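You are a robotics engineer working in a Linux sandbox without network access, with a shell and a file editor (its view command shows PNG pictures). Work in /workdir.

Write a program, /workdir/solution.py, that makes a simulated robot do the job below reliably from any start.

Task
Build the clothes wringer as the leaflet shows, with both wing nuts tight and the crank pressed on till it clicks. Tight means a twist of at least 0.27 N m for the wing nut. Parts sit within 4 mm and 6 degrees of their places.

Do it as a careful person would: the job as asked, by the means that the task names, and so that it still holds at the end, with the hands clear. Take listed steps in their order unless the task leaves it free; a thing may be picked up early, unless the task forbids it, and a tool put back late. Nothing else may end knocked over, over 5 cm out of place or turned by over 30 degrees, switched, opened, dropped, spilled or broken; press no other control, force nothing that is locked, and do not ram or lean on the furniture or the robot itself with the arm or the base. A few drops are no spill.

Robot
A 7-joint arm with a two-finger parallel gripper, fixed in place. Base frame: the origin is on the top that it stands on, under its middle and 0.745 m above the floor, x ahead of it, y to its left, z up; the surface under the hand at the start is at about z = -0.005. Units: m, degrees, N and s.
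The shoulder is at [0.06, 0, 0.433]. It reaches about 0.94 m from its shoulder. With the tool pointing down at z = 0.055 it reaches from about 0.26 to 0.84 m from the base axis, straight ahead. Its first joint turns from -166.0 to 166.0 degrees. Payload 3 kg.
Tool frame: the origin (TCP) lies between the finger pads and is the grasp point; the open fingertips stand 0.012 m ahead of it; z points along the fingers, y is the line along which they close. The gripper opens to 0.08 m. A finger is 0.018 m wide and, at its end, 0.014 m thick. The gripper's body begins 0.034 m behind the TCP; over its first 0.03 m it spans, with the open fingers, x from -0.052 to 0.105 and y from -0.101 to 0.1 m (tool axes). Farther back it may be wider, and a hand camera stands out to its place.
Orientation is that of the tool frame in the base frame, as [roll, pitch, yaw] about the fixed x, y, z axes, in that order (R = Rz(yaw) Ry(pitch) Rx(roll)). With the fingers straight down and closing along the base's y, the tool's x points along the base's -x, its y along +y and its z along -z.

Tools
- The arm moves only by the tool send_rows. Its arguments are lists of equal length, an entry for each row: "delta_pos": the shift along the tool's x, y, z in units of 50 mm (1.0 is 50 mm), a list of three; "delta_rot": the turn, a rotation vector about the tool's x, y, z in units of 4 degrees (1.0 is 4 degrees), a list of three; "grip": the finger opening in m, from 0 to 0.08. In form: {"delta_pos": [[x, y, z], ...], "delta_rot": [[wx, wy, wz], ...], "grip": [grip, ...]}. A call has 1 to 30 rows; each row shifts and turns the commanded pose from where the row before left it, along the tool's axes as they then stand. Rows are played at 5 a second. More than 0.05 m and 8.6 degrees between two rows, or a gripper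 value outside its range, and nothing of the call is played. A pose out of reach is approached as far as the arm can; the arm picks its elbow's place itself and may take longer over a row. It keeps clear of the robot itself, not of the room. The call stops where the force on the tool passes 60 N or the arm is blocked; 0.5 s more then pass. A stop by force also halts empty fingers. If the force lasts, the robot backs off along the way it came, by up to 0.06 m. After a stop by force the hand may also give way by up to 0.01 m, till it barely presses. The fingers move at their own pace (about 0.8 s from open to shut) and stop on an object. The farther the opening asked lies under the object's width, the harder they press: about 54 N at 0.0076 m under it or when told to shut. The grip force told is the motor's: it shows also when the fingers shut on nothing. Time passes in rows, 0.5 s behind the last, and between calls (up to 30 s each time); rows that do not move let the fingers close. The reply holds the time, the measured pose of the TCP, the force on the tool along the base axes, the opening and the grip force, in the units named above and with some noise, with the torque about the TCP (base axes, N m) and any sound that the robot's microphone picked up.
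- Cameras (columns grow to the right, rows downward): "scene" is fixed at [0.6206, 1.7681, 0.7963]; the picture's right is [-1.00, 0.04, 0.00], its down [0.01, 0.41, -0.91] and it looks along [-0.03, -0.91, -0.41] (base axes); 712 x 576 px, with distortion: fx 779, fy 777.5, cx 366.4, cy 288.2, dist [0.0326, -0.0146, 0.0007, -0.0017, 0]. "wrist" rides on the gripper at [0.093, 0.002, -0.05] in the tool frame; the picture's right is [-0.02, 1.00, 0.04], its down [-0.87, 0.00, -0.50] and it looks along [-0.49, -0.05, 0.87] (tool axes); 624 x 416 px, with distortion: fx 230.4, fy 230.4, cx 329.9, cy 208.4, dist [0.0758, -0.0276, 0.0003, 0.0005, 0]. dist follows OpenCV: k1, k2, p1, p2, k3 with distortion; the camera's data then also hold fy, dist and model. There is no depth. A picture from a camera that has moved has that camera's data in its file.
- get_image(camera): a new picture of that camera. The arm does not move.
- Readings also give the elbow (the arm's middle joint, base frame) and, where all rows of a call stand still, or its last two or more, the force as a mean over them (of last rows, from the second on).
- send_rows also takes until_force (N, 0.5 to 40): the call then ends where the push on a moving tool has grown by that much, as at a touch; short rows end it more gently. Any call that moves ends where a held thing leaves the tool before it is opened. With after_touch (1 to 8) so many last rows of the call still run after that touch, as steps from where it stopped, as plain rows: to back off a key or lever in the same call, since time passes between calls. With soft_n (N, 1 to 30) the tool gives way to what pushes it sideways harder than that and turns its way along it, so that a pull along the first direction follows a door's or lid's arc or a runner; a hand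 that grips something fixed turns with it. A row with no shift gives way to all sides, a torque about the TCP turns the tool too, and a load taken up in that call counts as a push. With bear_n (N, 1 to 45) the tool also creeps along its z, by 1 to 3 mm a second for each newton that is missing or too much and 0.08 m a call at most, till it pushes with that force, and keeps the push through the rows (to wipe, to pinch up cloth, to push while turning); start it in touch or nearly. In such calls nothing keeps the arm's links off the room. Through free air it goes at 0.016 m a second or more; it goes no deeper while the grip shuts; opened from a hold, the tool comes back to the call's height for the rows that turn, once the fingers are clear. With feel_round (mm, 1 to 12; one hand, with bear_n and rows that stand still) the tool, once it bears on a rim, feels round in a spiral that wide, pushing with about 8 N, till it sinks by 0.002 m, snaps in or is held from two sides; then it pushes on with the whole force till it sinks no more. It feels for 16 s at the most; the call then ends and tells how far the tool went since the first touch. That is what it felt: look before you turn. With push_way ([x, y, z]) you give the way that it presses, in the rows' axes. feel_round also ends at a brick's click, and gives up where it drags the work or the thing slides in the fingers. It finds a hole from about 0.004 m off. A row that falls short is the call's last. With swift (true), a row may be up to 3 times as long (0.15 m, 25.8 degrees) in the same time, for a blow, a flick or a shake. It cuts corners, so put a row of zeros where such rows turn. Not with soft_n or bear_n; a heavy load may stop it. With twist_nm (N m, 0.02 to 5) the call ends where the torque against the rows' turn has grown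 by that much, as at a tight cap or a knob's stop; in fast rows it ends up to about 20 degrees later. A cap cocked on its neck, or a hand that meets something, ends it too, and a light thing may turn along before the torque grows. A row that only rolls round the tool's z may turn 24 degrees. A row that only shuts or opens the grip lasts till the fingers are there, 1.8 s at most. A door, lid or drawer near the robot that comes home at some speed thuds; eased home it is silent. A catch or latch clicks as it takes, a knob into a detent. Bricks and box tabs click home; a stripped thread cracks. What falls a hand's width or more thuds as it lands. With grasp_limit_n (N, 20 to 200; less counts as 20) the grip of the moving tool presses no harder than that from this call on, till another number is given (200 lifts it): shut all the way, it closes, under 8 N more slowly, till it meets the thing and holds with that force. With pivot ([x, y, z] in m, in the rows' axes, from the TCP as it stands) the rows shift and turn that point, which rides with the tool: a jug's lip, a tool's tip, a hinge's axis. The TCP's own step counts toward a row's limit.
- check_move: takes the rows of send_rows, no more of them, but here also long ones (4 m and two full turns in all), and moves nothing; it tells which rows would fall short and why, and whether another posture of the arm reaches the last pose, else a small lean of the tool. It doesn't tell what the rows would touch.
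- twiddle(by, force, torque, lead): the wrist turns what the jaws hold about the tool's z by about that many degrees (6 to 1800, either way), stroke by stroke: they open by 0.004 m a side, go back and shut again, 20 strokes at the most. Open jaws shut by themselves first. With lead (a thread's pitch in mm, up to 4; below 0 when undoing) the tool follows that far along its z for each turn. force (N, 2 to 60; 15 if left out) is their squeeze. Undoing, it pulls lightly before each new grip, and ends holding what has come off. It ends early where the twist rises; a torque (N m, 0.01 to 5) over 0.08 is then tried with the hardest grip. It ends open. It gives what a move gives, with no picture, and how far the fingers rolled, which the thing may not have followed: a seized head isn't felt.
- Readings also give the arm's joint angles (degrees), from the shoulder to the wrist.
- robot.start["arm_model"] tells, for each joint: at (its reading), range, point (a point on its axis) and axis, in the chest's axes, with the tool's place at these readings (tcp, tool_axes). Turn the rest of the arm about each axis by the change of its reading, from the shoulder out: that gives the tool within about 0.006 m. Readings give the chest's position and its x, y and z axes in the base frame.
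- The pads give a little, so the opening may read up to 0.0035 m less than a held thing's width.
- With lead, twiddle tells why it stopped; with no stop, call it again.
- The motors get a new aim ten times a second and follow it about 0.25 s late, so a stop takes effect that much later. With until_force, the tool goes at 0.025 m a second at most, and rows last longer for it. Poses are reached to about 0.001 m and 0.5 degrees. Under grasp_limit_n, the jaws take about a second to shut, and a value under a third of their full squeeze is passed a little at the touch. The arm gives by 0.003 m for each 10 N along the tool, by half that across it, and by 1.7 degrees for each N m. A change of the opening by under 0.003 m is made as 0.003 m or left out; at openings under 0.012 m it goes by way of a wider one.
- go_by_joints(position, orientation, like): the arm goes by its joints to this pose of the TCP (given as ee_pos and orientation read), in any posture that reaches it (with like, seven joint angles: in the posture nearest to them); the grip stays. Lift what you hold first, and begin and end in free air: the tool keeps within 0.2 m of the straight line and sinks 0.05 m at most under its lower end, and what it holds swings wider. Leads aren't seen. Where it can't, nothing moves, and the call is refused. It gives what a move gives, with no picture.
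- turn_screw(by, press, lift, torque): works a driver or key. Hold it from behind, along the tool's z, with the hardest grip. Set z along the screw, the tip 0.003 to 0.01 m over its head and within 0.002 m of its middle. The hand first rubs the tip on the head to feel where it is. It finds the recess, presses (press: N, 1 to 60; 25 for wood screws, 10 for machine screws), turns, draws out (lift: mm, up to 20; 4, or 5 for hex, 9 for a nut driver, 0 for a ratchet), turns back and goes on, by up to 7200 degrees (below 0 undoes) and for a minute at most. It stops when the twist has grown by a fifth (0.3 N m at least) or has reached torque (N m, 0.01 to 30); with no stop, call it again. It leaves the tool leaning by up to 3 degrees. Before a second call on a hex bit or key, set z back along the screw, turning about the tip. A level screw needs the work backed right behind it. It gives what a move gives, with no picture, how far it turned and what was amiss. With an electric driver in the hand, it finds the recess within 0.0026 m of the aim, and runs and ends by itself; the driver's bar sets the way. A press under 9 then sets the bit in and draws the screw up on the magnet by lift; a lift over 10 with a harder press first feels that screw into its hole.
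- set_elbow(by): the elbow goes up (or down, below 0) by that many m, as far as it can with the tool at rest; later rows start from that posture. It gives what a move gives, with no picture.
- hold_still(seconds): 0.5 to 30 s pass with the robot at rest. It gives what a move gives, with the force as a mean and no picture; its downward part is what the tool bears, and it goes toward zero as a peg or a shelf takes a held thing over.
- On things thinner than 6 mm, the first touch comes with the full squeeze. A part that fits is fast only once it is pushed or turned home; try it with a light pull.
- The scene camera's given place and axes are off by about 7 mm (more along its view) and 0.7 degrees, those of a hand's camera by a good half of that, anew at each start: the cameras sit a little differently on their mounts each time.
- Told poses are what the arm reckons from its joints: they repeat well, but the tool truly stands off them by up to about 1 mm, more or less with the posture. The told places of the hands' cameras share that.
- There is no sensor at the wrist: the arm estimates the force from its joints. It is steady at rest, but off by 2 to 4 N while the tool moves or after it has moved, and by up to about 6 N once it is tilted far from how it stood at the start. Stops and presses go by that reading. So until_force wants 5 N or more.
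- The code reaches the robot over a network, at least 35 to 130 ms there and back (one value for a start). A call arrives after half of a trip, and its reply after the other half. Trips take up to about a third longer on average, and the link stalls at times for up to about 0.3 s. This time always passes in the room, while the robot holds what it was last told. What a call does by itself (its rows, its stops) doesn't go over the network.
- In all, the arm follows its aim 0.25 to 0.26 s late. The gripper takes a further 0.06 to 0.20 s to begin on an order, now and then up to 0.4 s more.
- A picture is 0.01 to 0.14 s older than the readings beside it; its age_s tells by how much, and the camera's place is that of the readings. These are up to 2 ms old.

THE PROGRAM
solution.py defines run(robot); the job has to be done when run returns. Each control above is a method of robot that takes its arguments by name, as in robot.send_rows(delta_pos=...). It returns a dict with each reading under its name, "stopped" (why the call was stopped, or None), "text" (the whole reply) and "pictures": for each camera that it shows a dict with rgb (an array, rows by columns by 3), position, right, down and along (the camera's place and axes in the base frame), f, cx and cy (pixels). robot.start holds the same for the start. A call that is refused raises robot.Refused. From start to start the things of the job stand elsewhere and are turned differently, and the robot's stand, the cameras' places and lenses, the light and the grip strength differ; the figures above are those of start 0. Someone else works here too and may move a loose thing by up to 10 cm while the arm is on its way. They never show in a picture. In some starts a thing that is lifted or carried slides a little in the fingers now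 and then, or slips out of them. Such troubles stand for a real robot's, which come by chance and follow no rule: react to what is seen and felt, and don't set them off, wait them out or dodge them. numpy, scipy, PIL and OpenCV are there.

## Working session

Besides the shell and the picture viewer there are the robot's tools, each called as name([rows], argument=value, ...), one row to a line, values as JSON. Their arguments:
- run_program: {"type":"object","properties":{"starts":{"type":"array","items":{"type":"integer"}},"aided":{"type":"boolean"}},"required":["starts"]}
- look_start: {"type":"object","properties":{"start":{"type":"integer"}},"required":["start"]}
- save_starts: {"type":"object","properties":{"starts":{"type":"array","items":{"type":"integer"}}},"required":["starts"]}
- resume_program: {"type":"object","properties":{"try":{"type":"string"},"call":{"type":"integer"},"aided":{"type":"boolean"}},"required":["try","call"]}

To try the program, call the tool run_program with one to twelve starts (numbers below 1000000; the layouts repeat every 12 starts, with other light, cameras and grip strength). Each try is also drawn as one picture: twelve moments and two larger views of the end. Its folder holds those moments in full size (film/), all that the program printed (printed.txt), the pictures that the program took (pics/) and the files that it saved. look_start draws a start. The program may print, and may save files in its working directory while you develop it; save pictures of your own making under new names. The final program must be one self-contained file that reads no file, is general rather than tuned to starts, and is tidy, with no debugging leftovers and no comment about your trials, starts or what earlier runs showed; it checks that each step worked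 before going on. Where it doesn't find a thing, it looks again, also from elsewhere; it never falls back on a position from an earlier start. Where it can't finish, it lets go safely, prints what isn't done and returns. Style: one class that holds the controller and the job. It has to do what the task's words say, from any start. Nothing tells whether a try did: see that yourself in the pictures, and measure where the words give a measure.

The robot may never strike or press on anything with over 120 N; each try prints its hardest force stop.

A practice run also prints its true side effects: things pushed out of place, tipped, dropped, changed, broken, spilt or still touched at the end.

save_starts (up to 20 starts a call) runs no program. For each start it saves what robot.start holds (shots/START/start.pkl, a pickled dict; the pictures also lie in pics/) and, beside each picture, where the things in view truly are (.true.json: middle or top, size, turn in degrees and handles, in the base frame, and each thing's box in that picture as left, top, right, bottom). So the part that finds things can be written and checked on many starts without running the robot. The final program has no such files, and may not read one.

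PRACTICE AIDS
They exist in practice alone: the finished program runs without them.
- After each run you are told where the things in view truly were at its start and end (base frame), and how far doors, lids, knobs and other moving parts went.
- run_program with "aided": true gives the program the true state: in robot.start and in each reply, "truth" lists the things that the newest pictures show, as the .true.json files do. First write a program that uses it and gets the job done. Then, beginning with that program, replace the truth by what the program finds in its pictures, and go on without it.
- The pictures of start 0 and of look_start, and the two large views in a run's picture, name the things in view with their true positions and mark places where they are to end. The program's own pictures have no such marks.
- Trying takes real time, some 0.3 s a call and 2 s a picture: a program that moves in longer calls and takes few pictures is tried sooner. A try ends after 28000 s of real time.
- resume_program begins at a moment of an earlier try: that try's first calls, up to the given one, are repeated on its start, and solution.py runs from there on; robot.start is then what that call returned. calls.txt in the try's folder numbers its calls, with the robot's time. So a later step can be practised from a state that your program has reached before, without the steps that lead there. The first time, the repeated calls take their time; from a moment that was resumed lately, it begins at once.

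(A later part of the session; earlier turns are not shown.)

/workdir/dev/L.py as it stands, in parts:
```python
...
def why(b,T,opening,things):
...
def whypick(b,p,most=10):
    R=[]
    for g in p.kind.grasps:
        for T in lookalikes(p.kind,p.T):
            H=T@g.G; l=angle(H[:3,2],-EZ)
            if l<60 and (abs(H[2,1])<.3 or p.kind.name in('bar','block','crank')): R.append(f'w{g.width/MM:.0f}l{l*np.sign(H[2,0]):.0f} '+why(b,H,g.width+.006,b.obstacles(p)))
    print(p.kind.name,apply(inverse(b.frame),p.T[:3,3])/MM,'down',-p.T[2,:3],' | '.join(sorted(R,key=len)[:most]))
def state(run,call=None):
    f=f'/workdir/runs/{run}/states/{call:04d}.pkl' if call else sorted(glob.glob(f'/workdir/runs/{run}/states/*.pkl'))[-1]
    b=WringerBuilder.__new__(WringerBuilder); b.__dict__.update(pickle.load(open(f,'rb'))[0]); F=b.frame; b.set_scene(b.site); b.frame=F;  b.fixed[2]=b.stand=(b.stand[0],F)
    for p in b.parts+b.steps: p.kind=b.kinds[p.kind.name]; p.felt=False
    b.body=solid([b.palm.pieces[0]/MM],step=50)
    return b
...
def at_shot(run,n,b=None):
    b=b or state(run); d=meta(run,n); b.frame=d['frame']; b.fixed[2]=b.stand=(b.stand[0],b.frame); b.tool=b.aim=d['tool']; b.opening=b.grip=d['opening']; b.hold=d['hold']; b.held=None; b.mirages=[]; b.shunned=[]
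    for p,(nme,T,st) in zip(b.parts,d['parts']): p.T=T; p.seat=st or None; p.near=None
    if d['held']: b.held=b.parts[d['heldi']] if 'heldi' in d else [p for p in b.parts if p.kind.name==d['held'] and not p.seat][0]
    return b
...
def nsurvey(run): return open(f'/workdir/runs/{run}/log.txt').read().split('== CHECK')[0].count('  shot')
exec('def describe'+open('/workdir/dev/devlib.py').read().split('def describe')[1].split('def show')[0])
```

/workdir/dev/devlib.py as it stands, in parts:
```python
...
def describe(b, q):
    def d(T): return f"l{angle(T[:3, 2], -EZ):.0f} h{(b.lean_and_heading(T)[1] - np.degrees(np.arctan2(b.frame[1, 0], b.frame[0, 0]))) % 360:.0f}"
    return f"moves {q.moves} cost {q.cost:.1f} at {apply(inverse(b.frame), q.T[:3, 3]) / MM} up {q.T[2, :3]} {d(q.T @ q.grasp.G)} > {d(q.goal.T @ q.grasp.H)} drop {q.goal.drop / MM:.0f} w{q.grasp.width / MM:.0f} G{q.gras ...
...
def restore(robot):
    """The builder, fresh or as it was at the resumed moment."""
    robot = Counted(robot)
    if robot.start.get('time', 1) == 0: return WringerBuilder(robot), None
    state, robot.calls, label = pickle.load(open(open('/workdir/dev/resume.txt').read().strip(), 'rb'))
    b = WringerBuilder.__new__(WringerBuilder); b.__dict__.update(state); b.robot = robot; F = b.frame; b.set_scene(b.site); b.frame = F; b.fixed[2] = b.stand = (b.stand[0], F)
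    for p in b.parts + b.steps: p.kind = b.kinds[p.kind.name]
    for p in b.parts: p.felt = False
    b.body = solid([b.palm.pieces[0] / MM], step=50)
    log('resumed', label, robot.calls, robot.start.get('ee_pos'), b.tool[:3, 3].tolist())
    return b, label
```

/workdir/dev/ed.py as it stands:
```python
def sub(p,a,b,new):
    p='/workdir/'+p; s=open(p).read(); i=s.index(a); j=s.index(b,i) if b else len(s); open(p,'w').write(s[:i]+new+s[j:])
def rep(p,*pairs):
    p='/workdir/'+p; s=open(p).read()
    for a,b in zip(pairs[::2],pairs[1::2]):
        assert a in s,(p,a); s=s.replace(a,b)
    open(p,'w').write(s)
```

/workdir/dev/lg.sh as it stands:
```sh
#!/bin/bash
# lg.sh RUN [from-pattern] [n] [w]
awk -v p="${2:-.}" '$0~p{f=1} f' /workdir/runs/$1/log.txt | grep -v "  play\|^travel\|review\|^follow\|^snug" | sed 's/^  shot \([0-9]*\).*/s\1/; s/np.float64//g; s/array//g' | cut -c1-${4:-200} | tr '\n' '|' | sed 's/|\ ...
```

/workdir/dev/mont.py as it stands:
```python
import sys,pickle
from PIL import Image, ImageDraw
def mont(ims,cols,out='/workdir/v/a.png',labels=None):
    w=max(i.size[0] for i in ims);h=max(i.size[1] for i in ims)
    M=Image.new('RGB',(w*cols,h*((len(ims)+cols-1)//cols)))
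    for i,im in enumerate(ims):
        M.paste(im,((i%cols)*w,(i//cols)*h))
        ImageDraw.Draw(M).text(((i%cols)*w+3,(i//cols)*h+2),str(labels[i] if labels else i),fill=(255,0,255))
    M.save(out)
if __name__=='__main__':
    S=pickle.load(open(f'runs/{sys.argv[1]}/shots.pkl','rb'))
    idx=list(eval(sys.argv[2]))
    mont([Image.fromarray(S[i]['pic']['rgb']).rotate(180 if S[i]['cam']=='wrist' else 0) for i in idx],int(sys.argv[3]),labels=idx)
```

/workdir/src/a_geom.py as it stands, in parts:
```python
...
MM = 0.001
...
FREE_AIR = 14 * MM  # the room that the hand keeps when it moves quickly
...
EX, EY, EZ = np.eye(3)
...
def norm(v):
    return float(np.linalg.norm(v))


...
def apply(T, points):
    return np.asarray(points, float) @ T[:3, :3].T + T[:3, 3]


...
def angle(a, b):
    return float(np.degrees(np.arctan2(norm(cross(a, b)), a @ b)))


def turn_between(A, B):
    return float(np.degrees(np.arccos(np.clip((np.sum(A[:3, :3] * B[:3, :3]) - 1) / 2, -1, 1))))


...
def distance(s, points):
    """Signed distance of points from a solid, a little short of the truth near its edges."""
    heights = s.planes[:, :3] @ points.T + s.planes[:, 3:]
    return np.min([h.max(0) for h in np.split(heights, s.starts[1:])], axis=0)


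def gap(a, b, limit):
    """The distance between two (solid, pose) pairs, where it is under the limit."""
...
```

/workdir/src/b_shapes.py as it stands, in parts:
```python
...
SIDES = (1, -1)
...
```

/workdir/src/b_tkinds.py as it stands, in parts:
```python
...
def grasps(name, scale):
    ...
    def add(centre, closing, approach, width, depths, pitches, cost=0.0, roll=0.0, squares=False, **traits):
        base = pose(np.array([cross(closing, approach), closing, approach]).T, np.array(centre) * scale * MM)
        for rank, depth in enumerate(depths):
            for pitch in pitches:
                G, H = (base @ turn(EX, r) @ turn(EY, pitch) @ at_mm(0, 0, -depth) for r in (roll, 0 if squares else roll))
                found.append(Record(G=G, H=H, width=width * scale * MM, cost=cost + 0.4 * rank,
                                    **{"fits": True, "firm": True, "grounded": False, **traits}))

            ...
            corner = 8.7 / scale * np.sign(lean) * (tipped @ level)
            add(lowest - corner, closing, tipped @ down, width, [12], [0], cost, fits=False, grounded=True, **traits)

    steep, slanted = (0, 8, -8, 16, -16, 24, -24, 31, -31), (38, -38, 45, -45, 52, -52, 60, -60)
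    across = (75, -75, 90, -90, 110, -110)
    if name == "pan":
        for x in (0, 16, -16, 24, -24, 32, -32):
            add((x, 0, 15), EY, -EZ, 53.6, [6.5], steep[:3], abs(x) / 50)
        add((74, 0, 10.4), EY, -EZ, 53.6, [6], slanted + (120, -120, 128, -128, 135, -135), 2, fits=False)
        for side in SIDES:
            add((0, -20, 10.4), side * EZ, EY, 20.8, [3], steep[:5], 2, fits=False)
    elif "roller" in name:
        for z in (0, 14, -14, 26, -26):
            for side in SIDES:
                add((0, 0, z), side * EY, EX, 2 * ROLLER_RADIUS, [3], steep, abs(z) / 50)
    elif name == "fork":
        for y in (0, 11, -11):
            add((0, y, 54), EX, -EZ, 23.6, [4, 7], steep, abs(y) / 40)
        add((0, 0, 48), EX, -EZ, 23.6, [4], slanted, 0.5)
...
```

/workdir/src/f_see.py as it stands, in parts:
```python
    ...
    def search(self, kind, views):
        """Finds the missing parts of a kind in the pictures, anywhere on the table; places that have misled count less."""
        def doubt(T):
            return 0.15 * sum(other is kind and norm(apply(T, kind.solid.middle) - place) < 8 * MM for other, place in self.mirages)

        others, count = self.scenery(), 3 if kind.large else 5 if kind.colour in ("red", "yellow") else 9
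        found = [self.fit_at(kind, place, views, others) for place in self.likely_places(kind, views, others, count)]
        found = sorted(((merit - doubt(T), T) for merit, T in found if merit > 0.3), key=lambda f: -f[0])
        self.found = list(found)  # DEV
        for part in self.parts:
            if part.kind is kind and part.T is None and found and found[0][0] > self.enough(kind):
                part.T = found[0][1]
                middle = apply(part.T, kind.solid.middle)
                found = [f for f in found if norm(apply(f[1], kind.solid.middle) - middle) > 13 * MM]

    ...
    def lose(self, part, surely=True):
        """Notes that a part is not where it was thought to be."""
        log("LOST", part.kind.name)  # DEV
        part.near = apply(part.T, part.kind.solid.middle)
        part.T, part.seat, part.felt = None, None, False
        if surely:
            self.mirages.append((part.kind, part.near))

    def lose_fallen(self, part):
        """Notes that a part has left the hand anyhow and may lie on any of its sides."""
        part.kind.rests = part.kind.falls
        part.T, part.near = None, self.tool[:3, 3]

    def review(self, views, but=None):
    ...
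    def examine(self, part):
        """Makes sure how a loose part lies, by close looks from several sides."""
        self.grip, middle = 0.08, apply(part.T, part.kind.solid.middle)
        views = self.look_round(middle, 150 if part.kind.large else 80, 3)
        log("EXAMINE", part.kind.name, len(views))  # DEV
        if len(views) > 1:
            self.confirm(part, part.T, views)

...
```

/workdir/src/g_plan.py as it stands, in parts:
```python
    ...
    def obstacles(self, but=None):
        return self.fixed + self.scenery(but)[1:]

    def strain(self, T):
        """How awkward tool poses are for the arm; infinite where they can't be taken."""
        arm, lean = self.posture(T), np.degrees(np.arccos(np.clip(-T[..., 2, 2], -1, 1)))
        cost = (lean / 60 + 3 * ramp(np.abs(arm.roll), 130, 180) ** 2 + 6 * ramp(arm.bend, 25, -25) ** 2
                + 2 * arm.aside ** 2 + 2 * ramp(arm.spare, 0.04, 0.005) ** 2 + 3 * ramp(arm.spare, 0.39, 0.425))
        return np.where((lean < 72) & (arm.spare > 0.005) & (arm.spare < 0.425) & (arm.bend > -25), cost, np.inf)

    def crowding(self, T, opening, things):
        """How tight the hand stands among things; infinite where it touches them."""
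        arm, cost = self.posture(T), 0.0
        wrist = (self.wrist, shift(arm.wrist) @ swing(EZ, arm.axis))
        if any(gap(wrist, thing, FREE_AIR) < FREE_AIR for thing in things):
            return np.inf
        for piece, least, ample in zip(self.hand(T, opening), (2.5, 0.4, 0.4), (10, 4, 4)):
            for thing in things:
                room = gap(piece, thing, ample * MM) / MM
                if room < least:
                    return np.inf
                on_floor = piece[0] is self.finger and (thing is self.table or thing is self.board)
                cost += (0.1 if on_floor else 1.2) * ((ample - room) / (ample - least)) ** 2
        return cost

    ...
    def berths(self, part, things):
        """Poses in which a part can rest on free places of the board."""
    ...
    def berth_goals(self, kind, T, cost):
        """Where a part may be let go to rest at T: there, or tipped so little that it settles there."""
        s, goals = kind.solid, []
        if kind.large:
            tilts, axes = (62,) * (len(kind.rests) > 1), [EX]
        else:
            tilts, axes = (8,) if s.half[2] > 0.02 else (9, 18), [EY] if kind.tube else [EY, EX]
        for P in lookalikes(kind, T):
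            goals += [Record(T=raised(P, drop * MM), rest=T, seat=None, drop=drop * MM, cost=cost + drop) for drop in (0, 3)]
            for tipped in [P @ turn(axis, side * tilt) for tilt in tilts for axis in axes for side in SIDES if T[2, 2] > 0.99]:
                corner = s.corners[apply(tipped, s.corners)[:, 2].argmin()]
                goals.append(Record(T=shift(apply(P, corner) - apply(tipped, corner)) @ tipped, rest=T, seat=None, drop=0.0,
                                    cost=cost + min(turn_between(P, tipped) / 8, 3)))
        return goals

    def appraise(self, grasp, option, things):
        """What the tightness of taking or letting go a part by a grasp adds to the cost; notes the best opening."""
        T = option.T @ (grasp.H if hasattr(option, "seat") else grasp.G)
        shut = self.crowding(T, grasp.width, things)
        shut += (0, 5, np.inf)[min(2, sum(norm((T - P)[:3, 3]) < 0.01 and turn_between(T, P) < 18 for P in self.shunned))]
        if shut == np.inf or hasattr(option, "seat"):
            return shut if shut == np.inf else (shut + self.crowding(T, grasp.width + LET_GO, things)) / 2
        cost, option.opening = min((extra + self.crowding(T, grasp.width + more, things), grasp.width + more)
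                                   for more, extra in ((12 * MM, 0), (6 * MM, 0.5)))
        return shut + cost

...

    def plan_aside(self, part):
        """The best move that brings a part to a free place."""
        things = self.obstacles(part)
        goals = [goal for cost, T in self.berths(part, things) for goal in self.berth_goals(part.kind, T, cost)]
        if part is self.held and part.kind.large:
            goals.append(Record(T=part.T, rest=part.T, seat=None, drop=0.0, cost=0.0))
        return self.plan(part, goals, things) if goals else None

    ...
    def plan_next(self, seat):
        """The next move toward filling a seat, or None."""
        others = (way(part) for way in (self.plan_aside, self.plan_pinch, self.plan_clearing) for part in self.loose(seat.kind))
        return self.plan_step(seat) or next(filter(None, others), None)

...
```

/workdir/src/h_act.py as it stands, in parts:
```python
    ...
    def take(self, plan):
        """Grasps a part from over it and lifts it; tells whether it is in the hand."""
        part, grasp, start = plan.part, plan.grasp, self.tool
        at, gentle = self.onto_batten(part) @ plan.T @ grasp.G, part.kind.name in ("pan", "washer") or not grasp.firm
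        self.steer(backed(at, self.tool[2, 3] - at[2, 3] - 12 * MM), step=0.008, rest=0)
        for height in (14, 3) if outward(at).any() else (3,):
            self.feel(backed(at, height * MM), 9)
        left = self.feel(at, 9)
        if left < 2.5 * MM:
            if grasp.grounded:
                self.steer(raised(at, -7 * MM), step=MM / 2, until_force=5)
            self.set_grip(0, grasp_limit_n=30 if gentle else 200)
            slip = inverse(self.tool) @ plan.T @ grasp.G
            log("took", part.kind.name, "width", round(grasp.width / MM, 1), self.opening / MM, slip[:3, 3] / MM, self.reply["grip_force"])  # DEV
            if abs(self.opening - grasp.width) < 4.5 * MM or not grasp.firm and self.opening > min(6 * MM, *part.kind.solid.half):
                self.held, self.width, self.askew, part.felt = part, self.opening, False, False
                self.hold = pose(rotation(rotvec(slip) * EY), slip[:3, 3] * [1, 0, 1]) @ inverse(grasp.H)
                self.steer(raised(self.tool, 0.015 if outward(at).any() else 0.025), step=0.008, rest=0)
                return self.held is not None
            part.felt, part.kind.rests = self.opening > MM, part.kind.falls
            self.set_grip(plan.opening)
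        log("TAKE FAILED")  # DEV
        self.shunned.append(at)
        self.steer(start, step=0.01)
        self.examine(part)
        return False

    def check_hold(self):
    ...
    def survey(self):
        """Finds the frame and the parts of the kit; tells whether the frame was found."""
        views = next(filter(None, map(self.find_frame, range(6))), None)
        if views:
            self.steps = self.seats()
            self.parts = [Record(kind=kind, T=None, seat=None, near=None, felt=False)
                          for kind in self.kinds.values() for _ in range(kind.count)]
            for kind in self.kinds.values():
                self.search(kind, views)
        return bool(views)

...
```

```bash
cd /workdir && grep "would meet" runs/031_start38/log.txt | cut -c1-200; cat > dev/e1.py <<'E'
from L import *
import glob
R=[]
b=state('044_start71')
for run in sorted(glob.glob('/workdir/runs/04[24]_*'))+sorted(glob.glob('/workdir/runs/031_*')):
    run=os.path.basename(run); best=[]
    for f in glob.glob(f'/workdir/runs/{run}/shots/*.pkl'):
        d=pickle.load(open(f,'rb')); T=d['tool']
        if np.abs(T[:2,3]).max()<.36:
            best.append((round(gap((b.palm,T),b.fixed[4],.1)/MM), (T[:3,3]/MM).round().tolist()))
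    if best and min(best)[0]<60: print(run,sorted(best)[:3])
E
cd dev && time python e1.py; grep "^plan fork" ../runs/042_start55/log.txt | cut -c1-200
```

```text
SHORT ["out of reach, approached as far as the arm can: row 2 (row 2: the arm would meet the robot's body; short by 0.004 m and 0.0 degrees)"]
042_start48 [(35, [303.0, 209.0, 55.0]), (49, [328.0, 224.0, 78.0]), (66, [301.0, 297.0, 97.0])]
042_start50 [(18, [221.0, 221.0, 85.0]), (39, [342.0, 179.0, 49.0]), (44, [270.0, 209.0, 72.0])]
042_start51 [(31, [228.0, 269.0, 56.0]), (41, [152.0, 300.0, 56.0]), (44, [232.0, 329.0, 78.0])]
042_start54 [(35, [116.0, 272.0, 96.0]), (39, [205.0, 237.0, 97.0]), (47, [116.0, 272.0, 46.0])]
042_start55 [(32, [267.0, -80.0, 53.0]), (53, [299.0, -139.0, 62.0]), (77, [343.0, -130.0, 98.0])]
042_start56 [(46, [238.0, 237.0, 71.0]), (51, [321.0, 234.0, 58.0]), (61, [299.0, 295.0, 82.0])]
042_start58 [(46, [219.0, 293.0, 96.0]), (49, [245.0, 236.0, 92.0]), (50, [245.0, 236.0, 42.0])]
042_start59 [(52, [200.0, 313.0, 58.0]), (67, [229.0, 353.0, 94.0]), (73, [229.0, 354.0, 95.0])]
044_start60 [(31, [301.0, 203.0, 50.0]), (36, [323.0, 224.0, 73.0]), (65, [300.0, 297.0, 97.0])]
044_start61 [(45, [290.0, 257.0, 148.0]), (50, [319.0, 228.0, 147.0]), (55, [292.0, 275.0, 148.0])]
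044_start62 [(32, [220.0, 239.0, 48.0]), (35, [220.0, 239.0, 98.0]), (38, [343.0, 178.0, 49.0])]
044_start63 [(31, [228.0, 270.0, 56.0]), (45, [232.0, 329.0, 79.0]), (51, [153.0, 301.0, 56.0])]
044_start66 [(48, [156.0, 305.0, 150.0]), (48, [176.0, 299.0, 160.0]), (50, [203.0, 321.0, 155.0])]
044_start67 [(22, [257.0, -86.0, 53.0]), (46, [300.0, -138.0, 61.0]), (69, [304.0, -85.0, 66.0])]
044_start68 [(47, [236.0, 238.0, 70.0]), (51, [321.0, 234.0, 59.0]), (61, [298.0, 297.0, 80.0])]
044_start70 [(45, [221.0, 293.0, 95.0]), (47, [247.0, 293.0, 144.0]), (50, [245.0, 237.0, 91.0])]
044_start71 [(10, [156.0, 299.0, 103.0]), (11, [137.0, 305.0, 102.0]), (11, [158.0, 300.0, 102.0])]
031_start36 [(32, [300.0, 206.0, 51.0]), (39, [323.0, 226.0, 74.0]), (65, [300.0, 297.0, 98.0])]
031_start38 [(10, [220.0, 227.0, 47.0]), (30, [229.0, 282.0, 48.0]), (39, [343.0, 178.0, 49.0])]
031_start39 [(30, [227.0, 270.0, 55.0]), (44, [225.0, 286.0, 151.0]), (44, [230.0, 330.0, 78.0])]
031_start42 [(12, [116.0, 273.0, 46.0]), (23, [248.0, 256.0, 56.0]), (28, [242.0, 256.0, 54.0])]
031_start43 [(31, [265.0, -88.0, 53.0]), (58, [342.0, -86.0, 157.0]), (61, [342.0, -25.0, 148.0])]
031_start44 [(45, [233.0, 240.0, 71.0]), (50, [321.0, 236.0, 58.0]), (60, [295.0, 298.0, 81.0])]
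031_start46 [(45, [221.0, 292.0, 95.0]), (46, [246.0, 293.0, 143.0]), (55, [294.0, 256.0, 154.0])]
031_start47 [(52, [201.0, 312.0, 58.0]), (66, [228.0, 353.0, 93.0]), (73, [229.0, 353.0, 93.0])]
plan fork moves 1 cost 13.6 at [226.7  51.1  -0.2] up [0. 0. 1.] l31 h300 > l31 h270 drop 36 w23 G[  0.  -14.2  58.2] 
plan fork moves 1 cost 5.9 at [277.3 120.1   1.9] up [-1. -0.  0.] l38 h279 > l38 h279 drop 0 w43 G[-5.9  1.  25.2] PINCH
plan fork moves 3 cost 30.8 at [300.5  11.4  10.9] up [1. 0. 0.] l20 h291 > l20 h129 drop 0 w38 G[ 4.7  0.  27.3] 
plan fork moves 3 cost 30.6 at [294.4  10.8  11. ] up [ 1.  0. -0.] l20 h279 > l20 h129 drop 0 w38 G[ 4.7  0.  27.3] 
plan fork moves 2 cost 18.0 at [ -37.8 -151.5   10.9] up [-1.  0.  0.] l45 h309 > l45 h9 drop 0 w38 G[-4.2  0.  50.7] 
plan fork moves 1 cost 7.6 at [ -19.3 -174.1   -0.5] up [0. 0. 1.] l0 h279 > l0 h270 drop 6 w23 G[  0.  -10.6  59.2] 
real	0m15.094s
user	0m3.267s
sys	0m2.107s
```

```bash
cd /workdir && cat > dev/e1.py <<'E'
from L import *
import glob
b=state('044_start71')
for run in ['044_start71','031_start38','031_start42','044_start67','042_start50']:
    seen=set()
    for f in sorted(glob.glob(f'/workdir/runs/{run}/shots/*.pkl')):
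        d=pickle.load(open(f,'rb')); T=d['tool']
        g=gap((b.palm,T),b.fixed[4],.1)/MM
        if g<30:
            P=apply(T,b.palm.points); k=distance(b.fixed[4][0],P).argmin()
            print(run,f[-7:-4],round(g),(T[:3,3]/MM).round(),'x',T[:3,0],'pt',(b.palm.points[k]/MM).round(),(P[k]/MM).round(), d['q'].round())
E
cd dev && time python e1.py
```

```text
044_start71 062 11 [158. 300. 102.] x [-0.83  0.22  0.52] pt [ -14. -103.  -40.] [162. 192. 129.] [ 12.  30.  46. 159.  38.  13.  32.]
044_start71 065 11 [137. 305. 102.] x [-0.83  0.21  0.52] pt [ -22. -103.  -58.] [159. 193. 141.] [ 14.  31.  48. 159.  42.  11.  31.]
044_start71 068 13 [157. 300. 102.] x [ 0.88 -0.24 -0.41] pt [ 21. 101. -46.] [167. 193. 136.] [-11.  45.  46. 157. -66.  15. -68.]
044_start71 069 13 [145. 303. 102.] x [ 0.88 -0.23 -0.41] pt [ 22. 101. -58.] [162. 194. 146.] [-10.  46.  46. 157. -68.  16. -64.]
044_start71 070 18 [134. 307. 102.] x [-0.96  0.25  0.14] pt [ -21. -103.  -46.] [134. 201. 145.] [ 48.  22.  19. 165.  -8.  -5.  89.]
044_start71 071 19 [153. 302. 102.] x [ 0.96 -0.25  0.14] pt [ 21. 101. -46.] [141. 200. 150.] [ 67.  21.  -4. 156. -82.   6. -20.]
044_start71 072 15 [135. 306. 102.] x [ 0.88 -0.23 -0.41] pt [ 22. 101. -58.] [151. 197. 145.] [  5.  37.  40. 161. -43.   4. -81.]
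044_start71 073 10 [156. 299. 103.] x [-0.83  0.22  0.52] pt [ -14. -103.  -40.] [161. 192. 130.] [ -1.  36.  48. 161.   2.  10.  58.]
044_start71 075 25 [131. 308. 102.] x [ 0.96 -0.25  0.14] pt [ 21. 101. -46.] [119. 206. 151.] [ 95.  22. -25. 160. -59.  -1. -34.]
044_start71 077 12 [136. 306. 103.] x [-0.83  0.21  0.52] pt [ -22. -103.  -58.] [157. 193. 141.] [ 34.  24.  33. 156.  65.  20.  16.]
031_start38 024 30 [229. 282.  48.] x [-0.14 -0.93  0.34] pt [111.  15. -61.] [202. 202. 143.] [ 48.  33.   8. 147. -36.  23.   9.]
031_start38 025 10 [220. 227.  47.] x [-0.14 -0.93  0.34] pt [108.  16. -55.] [192. 148. 136.] [ 49.  31.   1. 154. -43.  16.  12.]
031_start42 104 12 [116. 273.  46.] x [-0.47 -0.81  0.34] pt [111. -13. -61.] [ 86. 194. 141.] [ 74.  31.   4. 156.  18.  13.  -0.]
031_start42 114 28 [242. 256.  54.] x [-0.15 -0.93  0.34] pt [111.  15. -61.] [212. 175. 149.] [ 66.  30.  -9. 152. -17.  16.  -6.]
031_start42 120 23 [248. 256.  56.] x [-0.27 -0.96  0.  ] pt [108.  16. -55.] [205. 156. 112.] [ 49.  32.   5. 161.   4. -12. -26.]
044_start67 034 22 [257. -86.  53.] x [-0.79  0.    0.62] pt [ 98.  -5. -40.] [205. -91. 145.] [-44.  34.  18. 154. -43.  39.  18.]
042_start50 028 18 [221. 221.  85.] x [-0.84  0.18  0.51] pt [  19. -100.  -37.] [203. 122. 126.] [ 24.  24.  20. 158.  46.  24.  10.]
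real	0m1.674s
user	0m1.708s
sys	0m0.167s
```

```bash
cd /workdir && cat > dev/e2.py <<'E'
from ed import *
rep('src/g_plan.py',
"""        if any(gap(wrist, thing, FREE_AIR) < FREE_AIR for thing in things):
""","""        pairs = [(wrist, thing) for thing in things] + [((self.body, T), self.keep_out)]
        if any(gap(*pair, FREE_AIR) < FREE_AIR for pair in pairs):
""",
"""        shut = self.crowding(T, grasp.width, things)
        shut += (0, 5, np.inf)[min(2, sum(norm((T - P)[:3, 3]) < 0.01 and turn_between(T, P) < 18 for P in self.shunned))]
""","""        alike = [P for P in self.shunned if norm((T - P)[:3, 3]) < 0.03 and abs(T[:3, 1] @ P[:3, 1]) > 0.95]
        same = sum(norm((T - P)[:3, 3]) < 0.01 and turn_between(T, P) < 18 for P in alike)
        shut = self.crowding(T, grasp.width, things) + len(alike) + (0, 4, np.inf)[min(2, same)]
""")
E
cd dev && python e2.py && cat > e1.py <<'E'
from L import *
b=at_shot('044_start71',62)
t=time.time(); q=b.plan_next(b.steps[6]); print(describe(b,q) if q else None, time.time()-t)
for r,n in (('042_start55',30),('044_start67',33)):
    b=at_shot(r,n); t=time.time(); q=b.plan_next(b.steps[2]); print(describe(b,q) if q else None, time.time()-t)
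E
python e1.py; cd ..; bash dev/lg.sh 044_start63 "CHECK 13 " 70 170
```

```text
moves 2 cost 19.1 at [372.1  156.29  -9.8 ] up [-0. -0.  1.] l16 h290 > l16 h335 drop 0 w39 G[ 1.93  0.   14.64]  2.394341230392456
moves 3 cost 30.8 at [300.49  11.38  10.89] up [1. 0. 0.] l20 h291 > l20 h129 drop 0 w38 G[ 4.7   0.   27.31]  0.8417718410491943
moves 1 cost 5.2 at [269.72 108.34   1.61] up [-1. -0. -0.] l38 h279 > l38 h279 drop 0 w39 G[-7.88  0.32 23.56] PINCH 0.8164451122283936
== CHECK 13 call 380 real 1441 cpu 160 sim 749.3|s95|s96|s97
EXAMINE nut 3
inspect nut 0.76 (0.53, 0.88, 0.0) moved [ 0.4  0.2 -0.2] 0.8 
plan nut moves 1 cost 2.6 at [ 266.5 -237.6   -2.5] up [ 0.  -1.   0.2] l0 h88 > l0 h43 drop 0 w36 G[-0.9 -6.1  5.2] PINCH|s98|s99
inspect nut 0.72 (0.52, 0.87, 0.04) moved [0. 0. 0.] 0.0 
took nut width 35.9 34.9 [ 0.3 -0.3 -0.2] 29.6
INJECT [112, -207, 108]
DROPPED nut 0.0 0.0349|s100|s101|s102|s103
SEEK nut 4 [((0.57), ([ 115.9, -171.7,   10.9]))]|s104|s105|s106
EXAMINE nut 3
inspect nut 0.61 (0.48, 0.54, 0.01) moved [ 0.3 -0.2  0.4] 3.2 
plan nut moves 1 cost 9.8 at [ 115.6 -171.7   11.3] up [ 0.6 -0.8  0.1] l20 h283 > l20 h283 drop 0 w24 G[ 6.5 -9.7 11.3] PINCH|s107|s108
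inspect nut 0.68 (0.53, 0.6, 0.03) moved [ 1.2  0.7 -4.3] 21.3 |s109|s110|s111
EXAMINE nut 3
inspect nut 0.62 (0.36, 0.53, 0.02) moved [-1.4 -0.6  4.4] 18.6 
plan nut moves 1 cost 9.8 at [ 115.8 -171.7   11.4] up [ 0.6 -0.8  0. ] l20 h283 > l20 h283 drop 0 w24 G[  6.  -10.   11.3] PINCH|s112|s113
inspect nut 0.7 (0.55, 0.61, 0.03) moved [ 1.2  0.6 -4.4] 18.4 |s114|s115|s116
EXAMINE nut 3
inspect nut 0.6 (0.37, 0.52, 0.02) moved [-1.  -0.9  4.4] 18.6 
plan nut moves 1 cost 9.9 at [ 115.5 -171.7   11.4] up [ 0.6 -0.8  0. ] l20 h283 > l20 h283 drop 0 w24 G[  6.1 -10.   11.3] PINCH|s117|s118
inspect nut 0.7 (0.55, 0.6, 0.03) moved [ 1.   1.  -4.4] 18.7 |s119|s120|s121
EXAMINE nut 3
inspect nut 0.62 (0.37, 0.52, 0.02) moved [-1.1 -0.6  4.4] 18.4 
plan nut moves 1 cost 9.9 at [ 115.8 -171.9   11.4] up [ 0.6 -0.8  0. ] l20 h283 > l20 h283 drop 0 w24 G[  6.  -10.   11.2] PINCH|s122|s123
inspect nut 0.65 (0.51, 0.59, 0.04) moved [ 1.2  0.3 -4.4] 18.6 |s124|s125|s126
EXAMINE nut 3
inspect nut 0.63 (0.37, 0.52, 0.01) moved [-1.2 -0.2  4.5] 18.3 
plan nut moves 1 cost 9.9 at [ 115.9 -171.9   11.5] up [ 0.6 -0.8  0. ] l20 h283 > l20 h283 drop 0 w24 G[  6.  -10.1  11.2] PINCH|s127|s128
inspect nut 0.7 (0.55, 0.6, 0.04) moved [ 1.3  0.3 -4.5] 18.3 |s129|s130|s131
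EXAMINE nut 3
inspect nut 0.61 (0.37, 0.53, 0.02) moved [-1.2 -0.6  4.7] 19.1 
plan nut moves 1 cost 9.4 at [ 115.7 -171.7   11.7] up [ 0.6 -0.8  0. ] l20 h283 > l20 h283 drop 0 w24 G[ 6.2 -9.9 11.2] PINCH|s132|s133
inspect nut 0.67 (0.53, 0.6, 0.04) moved [ 1.3  0.7 -4.7] 19.0 |s134|s135|s136
EXAMINE nut 3
inspect nut 0.61 (0.34, 0.52, 0.02) moved [-1.4 -0.7  4.6] 18.6 
plan nut moves 1 cost 9.4 at [ 115.9 -171.7   11.6] up [ 0.6 -0.8  0. ] l20 h283 > l20 h283 drop 0 w24 G[  6.1 -10.   11.3] PINCH|s137|s138
inspect nut 0.69 (0.55, 0.61, 0.04) moved [ 1.2  0.3 -4.6] 18.8 |s139|s140|s141
EXAMINE nut 3
inspect nut 0.62 (0.37, 0.53, 0.02) moved [-1.2 -0.4  4.4] 18.6 
plan nut moves 1 cost 9.9 at [ 115.8 -171.7   11.4] up [ 0.6 -0.8  0. ] l20 h283 > l20 h283 drop 0 w24 G[  6.  -10.   11.2] PINCH|s142|s143
inspect nut 0.67 (0.53, 0.6, 0.04) moved [ 1.3  0.5 -4.4] 18.6 |s144|s145|s146
EXAMINE nut 3
inspect nut 0.62 (0.36, 0.53, 0.02) moved [-1.2 -0.4  4. ] 19.4 
plan nut moves 1 cost 10.4 at [ 115.8 -171.8   11.1] up [ 0.6 -0.8  0.1] l20 h283 > l20 h283 drop 0 w24 G[ 6.2 -9.9 11.4] PINCH|s147|s148
inspect nut 0.68 (0.54, 0.6, 0.04) moved [ 1.4  0.6 -4. ] 19.2 |s149|s150|s151
EXAMINE nut 3
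inspect nut 0.63 (0.37, 0.53, 0.02) moved [-1.5 -0.9  4.2] 18.9 
plan nut moves 1 cost 9.9 at [ 115.7 -171.6   11.2] up [ 0.6 -0.8  0.1] l20 h283 > l20 h283 drop 0 w24 G[  6.1 -10.   11.4] PINCH|s152|s153
inspect nut 0.67 (0.53, 0.61, 0.04) moved [ 1.1  0.6 -4.2] 18.9 |s154|s155|s156
EXAMINE nut 3
inspect nut 0.62 (0.37, 0.52, 0.02) moved [-1.1 -0.6  4.5] 18.3 
plan nut moves 1 cost 9.7 at [ 115.7 -171.6   11.5] up [ 0.6 -0.8  0. ] l20 h283 > l20 h283 drop 0 w24 G[  6.  -10.   11.3] PINCH|s157|s158
inspect nut 0.66 (0.52, 0.6, 0.04) moved [ 1.5  0.8 -4.5] 18.3 |s159|s160|s161
EXAMINE nut 3
inspect nut 0.61 (0.37, 0.52, 0.02) moved [-1.5 -0.4  4.1] 18.8 
plan nut moves 1 cost 10.3 at [ 116.  -171.9   11.1] up [ 0.6 -0.8  0.1] l20 h283 > l20 h283 drop 0 w24 G[  6.1 -10.   11.3] PINCH|s162|s163
inspect nut 0.69 (0.55, 0.6, 0.03) moved [ 1.3  0.6 -4.1] 18.6 |s164|s165|s166
EXAMINE nut 3
inspect nut 0.62 (0.38, 0.52, 0.02) moved [-1.3 -0.8  4.4] 18.9 
plan nut moves 1 cost 9.9 at [ 115.8 -171.8   11.4] up [ 0.6 -0.8  0. ] l20 h283 > l20 h283 drop 0 w24 G[  6.1 -10.   11.2] PINCH|s167|s168
inspect nut 0.69 (0.55, 0.6, 0.03) moved [ 1.4  0.9 -4.4] 18.8 |s169|s170|s171
EXAMINE nut 3
inspect nut 0.62 (0.37, 0.52, 0.02) moved [-1.4 -0.9  4.3] 17.9 
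plan nut moves 1 cost 10.1 at [ 115.8 -171.7   11.3] up [ 0.6 -0.8  0. ] l20 h283 > l20 h283 drop 0 w24 G[  6.  -10.1  11.2] PINCH|s172|s173
inspect nut 0.72 (0.57, 0.61, 0.03) moved [ 1.1  0.7 -4.3] 18.0 |s174|s175|s176
EXAMINE nut 3
inspect nut 0.62 (0.36, 0.52, 0.02) moved [-1.  -0.7  4.6] 18.0 
plan nut moves 1 cost 9.7 at [ 115.8 -171.9   11.6] up [ 0.6 -0.8  0. ] l20 h283 > l20 h283 drop 0 w24 G[  6.  -10.1  11.2] PINCH|s177|s178
inspect nut 0.69 (0.55, 0.6, 0.04) moved [ 1.3  1.  -4.6] 17.8 |s179|s180|s181
EXAMINE nut 3
```

```bash
cd /workdir && cat > dev/e2.py <<'E'
from ed import *
rep('src/f_see.py',
"""        part.T, part.seat, part.felt = None, None, False
""","""        part.T, part.seat, part.felt, part.confirmed = None, None, False, False
""",
"""        part.T, part.near = None, self.tool[:3, 3]
""","""        part.T, part.near, part.confirmed = None, self.tool[:3, 3], False
""",
"""        part.T = found
        return True
""","""        part.T, part.confirmed = found, True
        return True
""")
rep('src/h_act.py',
"""        part, grasp, start = plan.part, plan.grasp, self.tool
""","""        part, grasp, start = plan.part, plan.grasp, self.tool
        part.confirmed = False
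""",
"""                    self.examine(part)
                plan = self.plan_next(seat)
""","""                    if not part.confirmed:
                        self.examine(part)
                plan = self.plan_next(seat)
""",
"near=None, felt=False)","near=None, felt=False, confirmed=False)")
rep('dev/L.py',"p.felt=False","p.felt=p.confirmed=False")
rep('dev/devlib.py',"p.felt = False","p.felt = p.confirmed = False")
E
cd dev && python e2.py; cd ..; bash dev/lg.sh 044_start70 "CHECK 0 " 75 170
```

```text
== CHECK 0 call 28 real 516 cpu 91 sim 46.6
plan pan moves 1 cost 6.5 at [ -63.8 -169.3   -0.8] up [-0. -0.  1.] l9 h183 > l8 h180 drop 0 w53 G[24.7  0.  21.3] |s15|s16
inspect pan 0.93 (0.7, 0.92, 0.04) moved [1.1 1.8 0.1] 2.9 TRUE[-0.1 -0.6 -0.6] tilt 0
took pan width 53.0 52.3 [0.3 0.2 0.5] 31.0
INJECT [-47, -60, 176]
DROPPED pan 0.0 0.0523|s17|s18|s19|s20
SEEK pan 4 [((0.91), ([ -27.2, -126.6,   20.1]))]|s21|s22|s23
EXAMINE pan 3
inspect pan 0.92 (0.71, 0.84, 0.0) moved [-0.2 -0.1 -0.1] 0.3 TRUE[-0.4  0.4 -0.6] tilt 180
plan shelf moves 1 cost 5.4 at [ 161.1 -180.2    7.9] up [ 0. -0.  1.] l0 h0 > l0 h0 drop 0 w34 G[ 0.   0.  11.7] |s24|s25
inspect shelf 1.05 (0.83, 0.96, 0.06) moved [ 0.2 -0.3 -0.6] 0.5 TRUE[-0.9  0.2  0.2] tilt 0
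took shelf width 33.9 33.2 [-0.1  0.   0.3] 31.0|s26
hold shelf 0.3 [-0.2 -0.  -0.1] [ 0.  -0.1  0.1] [0.66, 0.7] TRUE[-1.1 -0.4  0.3] tilt 0 TRUE[-0.9 -0.4  0.4] tilt 0|s27|s28|s29
EXAMINE pan 3
inspect pan 0.92 (0.71, 0.85, 0.0) moved [ 0.1  0.1 -0. ] 0.0 TRUE[-0.4  0.3 -0.6] tilt 180
plan shelf moves 1 cost 5.4 at [ 170.9 -174.7    7.3] up [-0. -0.  1.] l0 h0 > l0 h0 drop 0 w34 G[ 0.   0.  11.7] |s30|s31
inspect shelf 1.04 (0.81, 0.96, 0.03) moved [ 0.1  0.7 -0.1] 0.1 TRUE[-0.7 -0.3  0.2] tilt 0
took shelf width 33.9 33.2 [-0.5  0.4 -0. ] 30.6|s32
hold shelf 0.2 [-0.1 -0.1 -0.1] [ 0. -0.  0.] [0.62, 0.72] TRUE[-1.5  0.2  0. ] tilt 1 TRUE[-1.4  0.1  0.1] tilt 1|s33|s34|s35
EXAMINE pan 3
inspect pan 0.92 (0.71, 0.86, 0.0) moved [ 0.1 -0.1  0. ] 0.0 TRUE[-0.5  0.3 -0.6] tilt 180
plan shelf moves 1 cost 5.4 at [ 170.9 -174.7    7.3] up [-0. -0.  1.] l0 h0 > l0 h0 drop 0 w34 G[ 0.   0.  11.7] |s36|s37
inspect shelf 1.04 (0.81, 0.96, 0.04) moved [ 0.2  1.  -0.1] 0.0 TRUE[-0.6  0.8  0.1] tilt 0
took shelf width 33.9 33.2 [ 0.   0.3 -0.5] 30.9|s38
hold shelf 0.5 [-0.2 -0.1  0. ] [0.  0.1 0.2] [0.71, 0.72] TRUE[-0.8 -0.4  0.4] tilt 0 TRUE[-0.6 -0.5  0.4] tilt 0|s39|s40|s41
EXAMINE pan 3
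inspect pan 0.92 (0.71, 0.84, 0.0) moved [-0.1  0.1 -0. ] 0.0 TRUE[-0.4  0.3 -0.6] tilt 180
plan shelf moves 1 cost 5.4 at [ 170.9 -174.7    7.3] up [-0. -0.  1.] l0 h0 > l0 h0 drop 0 w34 G[ 0.   0.  11.7] |s42|s43
inspect shelf 1.04 (0.81, 0.96, 0.02) moved [-0.2  0.5 -0. ] 0.0 TRUE[-0.7  0.   0.2] tilt 0
took shelf width 33.9 33.2 [ 0.3 -0.4  0.7] 31.0|s44
hold shelf 0.5 [-0.3 -0.  -0.2] [-0.  -0.  -0.2] [0.71, 0.72] TRUE[-0.9 -0.2 -0.5] tilt 1 TRUE[-0.6 -0.3 -0.3] tilt 1|s45|s46|s47
EXAMINE pan 3
inspect pan 0.92 (0.71, 0.85, 0.0) moved [0.1 0.  0. ] 0.0 TRUE[-0.4  0.3 -0.5] tilt 180
plan shelf moves 1 cost 5.4 at [ 170.9 -174.7    7.3] up [-0. -0.  1.] l0 h0 > l0 h0 drop 0 w34 G[ 0.   0.  11.7] |s48|s49
inspect shelf 1.03 (0.8, 0.96, 0.04) moved [ 0.6  0.3 -0. ] 0.0 TRUE[-0.7  0.3  0.2] tilt 0
took shelf width 33.9 33.2 [-0.6  0.  -0.2] 31.1|s50
hold shelf 0.4 [-0.2 -0.1  0. ] [ 0.  -0.   0.2] [0.72, 0.73] TRUE[-1.   0.7 -0.1] tilt 0 TRUE[-0.8  0.7 -0.1] tilt 0|s51|s52|s53
EXAMINE pan 3
inspect pan 0.88 (0.67, 0.85, 0.0) moved [ 0. -0.  0.] 0.0 TRUE[-0.4  0.3 -0.5] tilt 180
plan shelf moves 1 cost 5.4 at [ 170.9 -174.7    7.3] up [-0. -0.  1.] l0 h0 > l0 h0 drop 0 w34 G[ 0.   0.  11.7] |s54|s55
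inspect shelf 1.04 (0.81, 0.96, 0.02) moved [-0.6  0.7 -0.1] 0.1 TRUE[-0.3  0.2  0.1] tilt 0
took shelf width 33.9 33.2 [ 0.3 -0.1 -0.2] 30.6|s56
hold shelf 0.2 [-0.1 -0.1  0. ] [ 0.  -0.   0.1] [0.72, 0.73] TRUE[-0.6  0.  -0. ] tilt 0 TRUE[-0.5 -0.  -0.1] tilt 0|s57|s58|s59
EXAMINE pan 3
inspect pan 0.93 (0.72, 0.86, 0.0) moved [-0.2 -0.   0. ] 0.0 TRUE[-0.3  0.4 -0.5] tilt 180
plan shelf moves 1 cost 5.4 at [ 170.9 -174.7    7.3] up [-0. -0.  1.] l0 h0 > l0 h0 drop 0 w34 G[ 0.   0.  11.7] |s60|s61
inspect shelf 1.04 (0.81, 0.96, 0.03) moved [ 0.1  0.7 -0. ] 0.1 TRUE[-0.1  0.4  0.2] tilt 0
took shelf width 33.9 33.2 [ 0.  -0.6  0.4] 30.7|s62
hold shelf 0.3 [ 0.1 -0.  -0. ] [-0.  -0.1  0.1] [0.72, 0.72] TRUE[ 0.3 -0.2 -0. ] tilt 0 TRUE[ 0.2 -0.2 -0. ] tilt 0|s63|s64|s65
EXAMINE pan 3
inspect pan 0.92 (0.7, 0.86, 0.0) moved [-0.   0.2 -0.1] 0.0 TRUE[-0.2  0.4 -0.6] tilt 180
plan shelf moves 1 cost 5.4 at [ 170.9 -174.7    7.3] up [-0. -0.  1.] l0 h0 > l0 h0 drop 0 w34 G[ 0.   0.  11.7] |s66|s67
inspect shelf 1.05 (0.81, 0.96, 0.01) moved [-0.3 -0.5 -0.1] 0.2 TRUE[-0.6  0.1  0.1] tilt 0
took shelf width 33.9 33.2 [ 0.1 -0.3  0.1] 30.8|s68
hold shelf 0.4 [-0.3 -0.  -0.1] [-0. -0. -0.] [0.68, 0.72] TRUE[-0.6  0.4 -0.3] tilt 0 TRUE[-0.3  0.4 -0.2] tilt 0|s69|s70|s71
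EXAMINE pan 3
inspect pan 0.92 (0.71, 0.86, 0.0) moved [ 0.1 -0.1  0.1] 0.0 TRUE[-0.3  0.3 -0.5] tilt 180
plan shelf moves 1 cost 5.4 at [ 170.9 -174.7    7.3] up [-0. -0.  1.] l0 h0 > l0 h0 drop 0 w34 G[ 0.   0.  11.7] |s72|s73
inspect shelf 1.05 (0.81, 0.96, 0.02) moved [ 0.4 -0.3 -0.1] 0.4 TRUE[-0.3  0.2  0.1] tilt 0
FAILED cap
FAILED
== CHECK 1 call 229 real 931 cpu 115 sim 417.4
plan fork moves 1 cost 9.3 at [ 297.6 -204.2   -0.3] up [0. 0. 1.] l0 h213 > l0 h90 drop 9 w23 G[  0.  -10.9  60.4] |s74|s75
inspect fork 0.87 (0.65, 0.87, 0.0) moved [ 0.2  0.1 -0.3] 0.0 TRUE[-0.3 -0.8  0. ] tilt 0
took fork width 23.4 23.1 [0.3 0.  0.1] 30.8|s76
hold fork 6.0 [-4.9 -0.   1.7] [ 0.1 -4.7  0. ] [0.45, 0.64] TRUE[-0.7 -2.3  2.1] tilt 4 TRUE[-0.7  0.2  0.3] tilt 4
SLID
REPLAN True True True|s77
hold fork 0.0 [-0. -0.  0.] [ 0. -0.  0.] [0.65, 0.65] TRUE[ 0.   0.5 -0.2] tilt 1 TRUE[ 0.   0.5 -0.2] tilt 1
left -0.8 of 88.3 [0. 0. 0.] TRUE[-0.2  1.  -0.8] tilt 0|s78
seen fork 1 [0.62, 0.61, 0.61] [-0.3 -0.2  1.3] 0.2 merit 0.2 seat TRUE[-0.3 -0.4 -1. ] tilt 0
== CHECK 2 call 252 real 1013 cpu 120 sim 466.9
plan fork moves 1 cost 9.0 at [355.5  88.1  -0.1] up [-0. -0.  1.] l16 h267 > l16 h270 drop 12 w23 G[  0.  -12.8  60.2] |s79|s80
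inspect fork 0.81 (0.61, 0.81, 0.0) moved [-0.1  0.5 -0.3] 0.1 TRUE[ 0.5 -0.5  0. ] tilt 0
took fork width 23.4 23.1 [0.1 0.1 0.6] 31.3|s81
```

```bash
cd /workdir && cat > dev/e2.py <<'E'
from ed import *
rep('src/g_plan.py',
"""            tilts, axes = (62,) * (len(kind.rests) > 1), [EX]
""","""            tilts, axes = (62,) * (len(kind.rests) > 1), [EX, EY] if kind.name == "pan" else [EX]
""",
'''    def plan_aside(self, part):
        """The best move that brings a part to a free place."""
        things = self.obstacles(part)
        goals = [goal for cost, T in self.berths(part, things) for goal in self.berth_goals(part.kind, T, cost)]
''','''    def plan_aside(self, part):
        """The best move that brings a part to another, free place."""
        things = self.obstacles(part)
        goals = [goal for cost, T in self.berths(part, things) if part is self.held or norm((T - part.T)[:2, 3]) > 0.05
                 for goal in self.berth_goals(part.kind, T, cost)]
''')
rep('src/b_tkinds.py',
"""        for side in SIDES:
            add((0, -20, 10.4), side * EZ""","""        add((0, 0, 6), EY, EZ, 53.6, [6.5], steep, 2, fits=False)
        for side in SIDES:
            add((0, -20, 10.4), side * EZ""")
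E
cd dev && python e2.py && cat > e1.py <<'E'
from L import *
b=at_shot('044_start70',23)
b.kinds['pan'].rests=b.kinds['pan'].falls
t=time.time(); q=b.plan_next(b.steps[0]); print(q.part.kind.name,describe(b,q) if q else None, time.time()-t)
for i in range(2):
    q.part.T=q.goal.rest
    t=time.time(); q=b.plan_next(b.steps[0]); print(q.part.kind.name,describe(b,q) if q else None, time.time()-t)
E
python e1.py; cd ..; bash dev/lg.sh 044_start70 "CHECK 16 " 25 170
```

```text
pan moves 1 cost 11.3 at [ -27.17 -126.64   20.13] up [-0.  0. -1.] l0 h359 > l0 h54 drop 0 w53 G[ 0.    0.   -0.56]  0.21213698387145996
pan moves 1 cost 11.4 at [  -0.   -178.11   20.09] up [-0. -0. -1.] l0 h54 > l0 h294 drop 0 w53 G[ 0.    0.   -0.56]  0.2262134552001953
pan moves 1 cost 11.2 at [ -79.15 -178.11   20.09] up [-0. -0. -1.] l0 h294 > l0 h54 drop 0 w53 G[ 0.    0.   -0.56]  0.212843656539917
== CHECK 16 call 893 real 2457 cpu 203 sim 1569.4|s229|s230|s231
EXAMINE guide 3
inspect guide 0.75 (0.59, 0.64, 0.0) moved [-0.4 -0.5 -0.1] 1.0 TRUE[-0.9  0.   0.5] tilt 90
NO PLAN guide
DRAG guide None
LOST guide|s232|s233|s234|s235
SEEK guide 4 [((0.6), ([-91.2, -81.3,   9.8]))]|s236|s237|s238
EXAMINE guide 3
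inspect guide 0.76 (0.61, 0.63, 0.0) moved [-0.4 -0.   0. ] 0.4 TRUE[-0.8  0.2  0.5] tilt 90
NO PLAN guide
DRAG guide None
LOST guide|s239|s240|s241|s242
SEEK guide 4 [((0.45), ([-91.1, -81.4,   9.8]))]|s243|s244|s245
EXAMINE guide 3
inspect guide 0.75 (0.6, 0.62, 0.0) moved [-0.4 -0.1 -0. ] 0.5 TRUE[-0.7  0.2  0.4] tilt 90
NO PLAN guide
DRAG guide None
LOST guide|s246|s247|s248|s249
SEEK guide 4 [((0.3), ([-90.9, -81.2,   9.8]))]|s250|s251|s252|s253|s254|s255|s256|s257|s258|s259|s260|s261|s262
SEEK guide 13 [((0.17), ([-91. , -81.6,   9.7]))]
NO PLAN guide|s263|s264|s265|s266|s267|s268|s269|s270|s271|s272|s273|s274|s275
SEEK guide 13 [((0.24), ([-91. , -81.6,   9.6]))]
NO PLAN guide|s276|s277|s278|s279|s280|s281|s282|s283|s284|s285|s286|s287|s288
SEEK guide 13 [((0.22), ([-91.1, -81.2,   9.7]))]
NO PLAN guide
```

```bash
cd /workdir/dev && cat > e1.py <<'E'
from L import *
b=at_shot('044_start70',23)
k=b.kinds['pan']; k.rests=k.falls
q=b.plan_next(b.steps[0]); p=q.part; p.T=q.goal.rest
print([ (round(angle(g.G[:3,2],-EZ)), (g.G[:3,3]/MM).round().tolist()) for g in k.grasps if not g.fits])
whypick(b,p,40)
things=b.obstacles(p)
B=b.berths(p,things); print(len(B),[round(T[2,2]) for c,T in B])
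n=0
for g in k.grasps:
    if 110<angle(g.G[:3,2],-EZ)<140:
        for c,T in B:
            for goal in b.berth_goals(k,T,c):
                H=goal.T@g.H
                if T[2,2]>.9 and b.strain(H)<np.inf and n<10: n+=1; print(round(angle(H[:3,2],-EZ)),H[:3,3],why(b,H,g.width,things))
E
python e1.py
```

```text
[(38, [77.0, 0.0, 15.0]), (45, [77.0, 0.0, 15.0]), (52, [78.0, 0.0, 14.0]), (60, [78.0, 0.0, 13.0]), (120, [78.0, 0.0, 7.0]), (128, [78.0, 0.0, 7.0]), (135, [77.0, 0.0, 6.0]), (135, [69.0, 0.0, 6.0]), (180, [0.0, 0.0, -1.0]), (172, [-1.0, 0.0, -1.0]), (172, [1.0, 0.0, -1.0]), (164, [-2.0, 0.0, -0.0]), (164, [2.0, 0.0, -0.0]), (156, [-3.0, 0.0, -0.0]), (156, [3.0, 0.0, -0.0]), (149, [-3.0, 0.0, 0.0]), (149, [3.0, 0.0, 0.0]), (90, [0.0, -23.0, 10.0]), (90, [0.0, -23.0, 10.0]), (90, [-0.0, -23.0, 10.0]), (90, [1.0, -23.0, 10.0]), (90, [-1.0, -23.0, 10.0]), (90, [0.0, -23.0, 10.0]), (90, [-0.0, -23.0, 10.0]), (90, [0.0, -23.0, 10.0]), (90, [-1.0, -23.0, 10.0]), (90, [1.0, -23.0, 10.0])]
pan [  -0.   -178.11   20.09] down [0. 0. 1.] w53l0 OK | w53l8 OK | w53l8 OK | w53l-0 OK | w53l-8 OK | w53l-8 OK | w53l16 OK | w53l16 OK | w53l24 OK | w53l24 OK | w53l31 OK | w53l31 OK | w53l-16 OK | w53l-16 OK | w53l-24 OK | w53l-31 OK | w53l-24 P:frame2.3 | w53l-31 P:frame-2.1 | w53l45 F:board-0.1,F:board-0.1 | w53l45 arm(b-32,s137),F:board-0.1 | w53l-45 arm(b71,s-87),P:table-19.3,F:board-0.1 | w53l-52 arm(b65,s-114),P:table-32.2,F:board-0.3 | w53l-60 arm(b-60,s254),P:table-39.5,P:board-17.4 | w53l-52 arm(b-55,s251),P:table-32.1,P:board-18.7 | w53l-45 arm(b-50,s253),P:table-19.1,P:board-18.8
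36 [1, 1, 1, -1, -1, -1, 0, 0, 0, 0, 0, 0, 0, 0, 1, 1, 1, 1, -1, -1, -1, -1, 0, 0, 0, 0, 0, 0, 0, 0, 0, 0, 0, 0, 0, 0]
58 [0.64 0.19 0.16] OK
58 [0.71 0.16 0.16] OK
58 [0.72 0.14 0.16] OK
66 [0.71 0.16 0.15] OK
```

```bash
cd /workdir/dev && cat > e2.py <<'E'
from ed import *
rep('src/b_tkinds.py',
"""        add((74, 0, 10.4), EY, -EZ, 53.6, [6], slanted + (120, -120, 128, -128, 135, -135), 2, fits=False)
""","",
"""            add((0, -20, 10.4), side * EZ""","""            add((74, 0, 10.4), side * EY, -EZ, 53.6, [8], slanted + (120, -120, 128, -128, 135, -135), 2, fits=False)
            add((0, -20, 10.4), side * EZ""")
E
python e2.py; cat > e1.py <<'E'
from L import *
b=at_shot('044_start70',23)
b.kinds['pan'].rests=b.kinds['pan'].falls
for i in range(3):
    t=time.time(); q=b.plan_next(b.steps[0]); print(q.part.kind.name,describe(b,q) if q else None, q.goal.T[2,:3], time.time()-t)
    if q.goal.seat: break
    q.part.T=q.goal.rest
E
python e1.py
```

```text
pan moves 1 cost 11.3 at [ -27.17 -126.64   20.13] up [-0.  0. -1.] l0 h359 > l0 h54 drop 0 w53 G[ 0.    0.   -0.56]  [-0. -0. -1.] 0.33307504653930664
pan moves 1 cost 11.4 at [  -0.   -178.11   20.09] up [-0. -0. -1.] l0 h54 > l0 h294 drop 0 w53 G[ 0.    0.   -0.56]  [-0. -0. -1.] 0.29456543922424316
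pan moves 1 cost 11.2 at [ -79.15 -178.11   20.09] up [-0. -0. -1.] l0 h294 > l0 h54 drop 0 w53 G[ 0.    0.   -0.56]  [-0. -0. -1.] 0.2899484634399414
```

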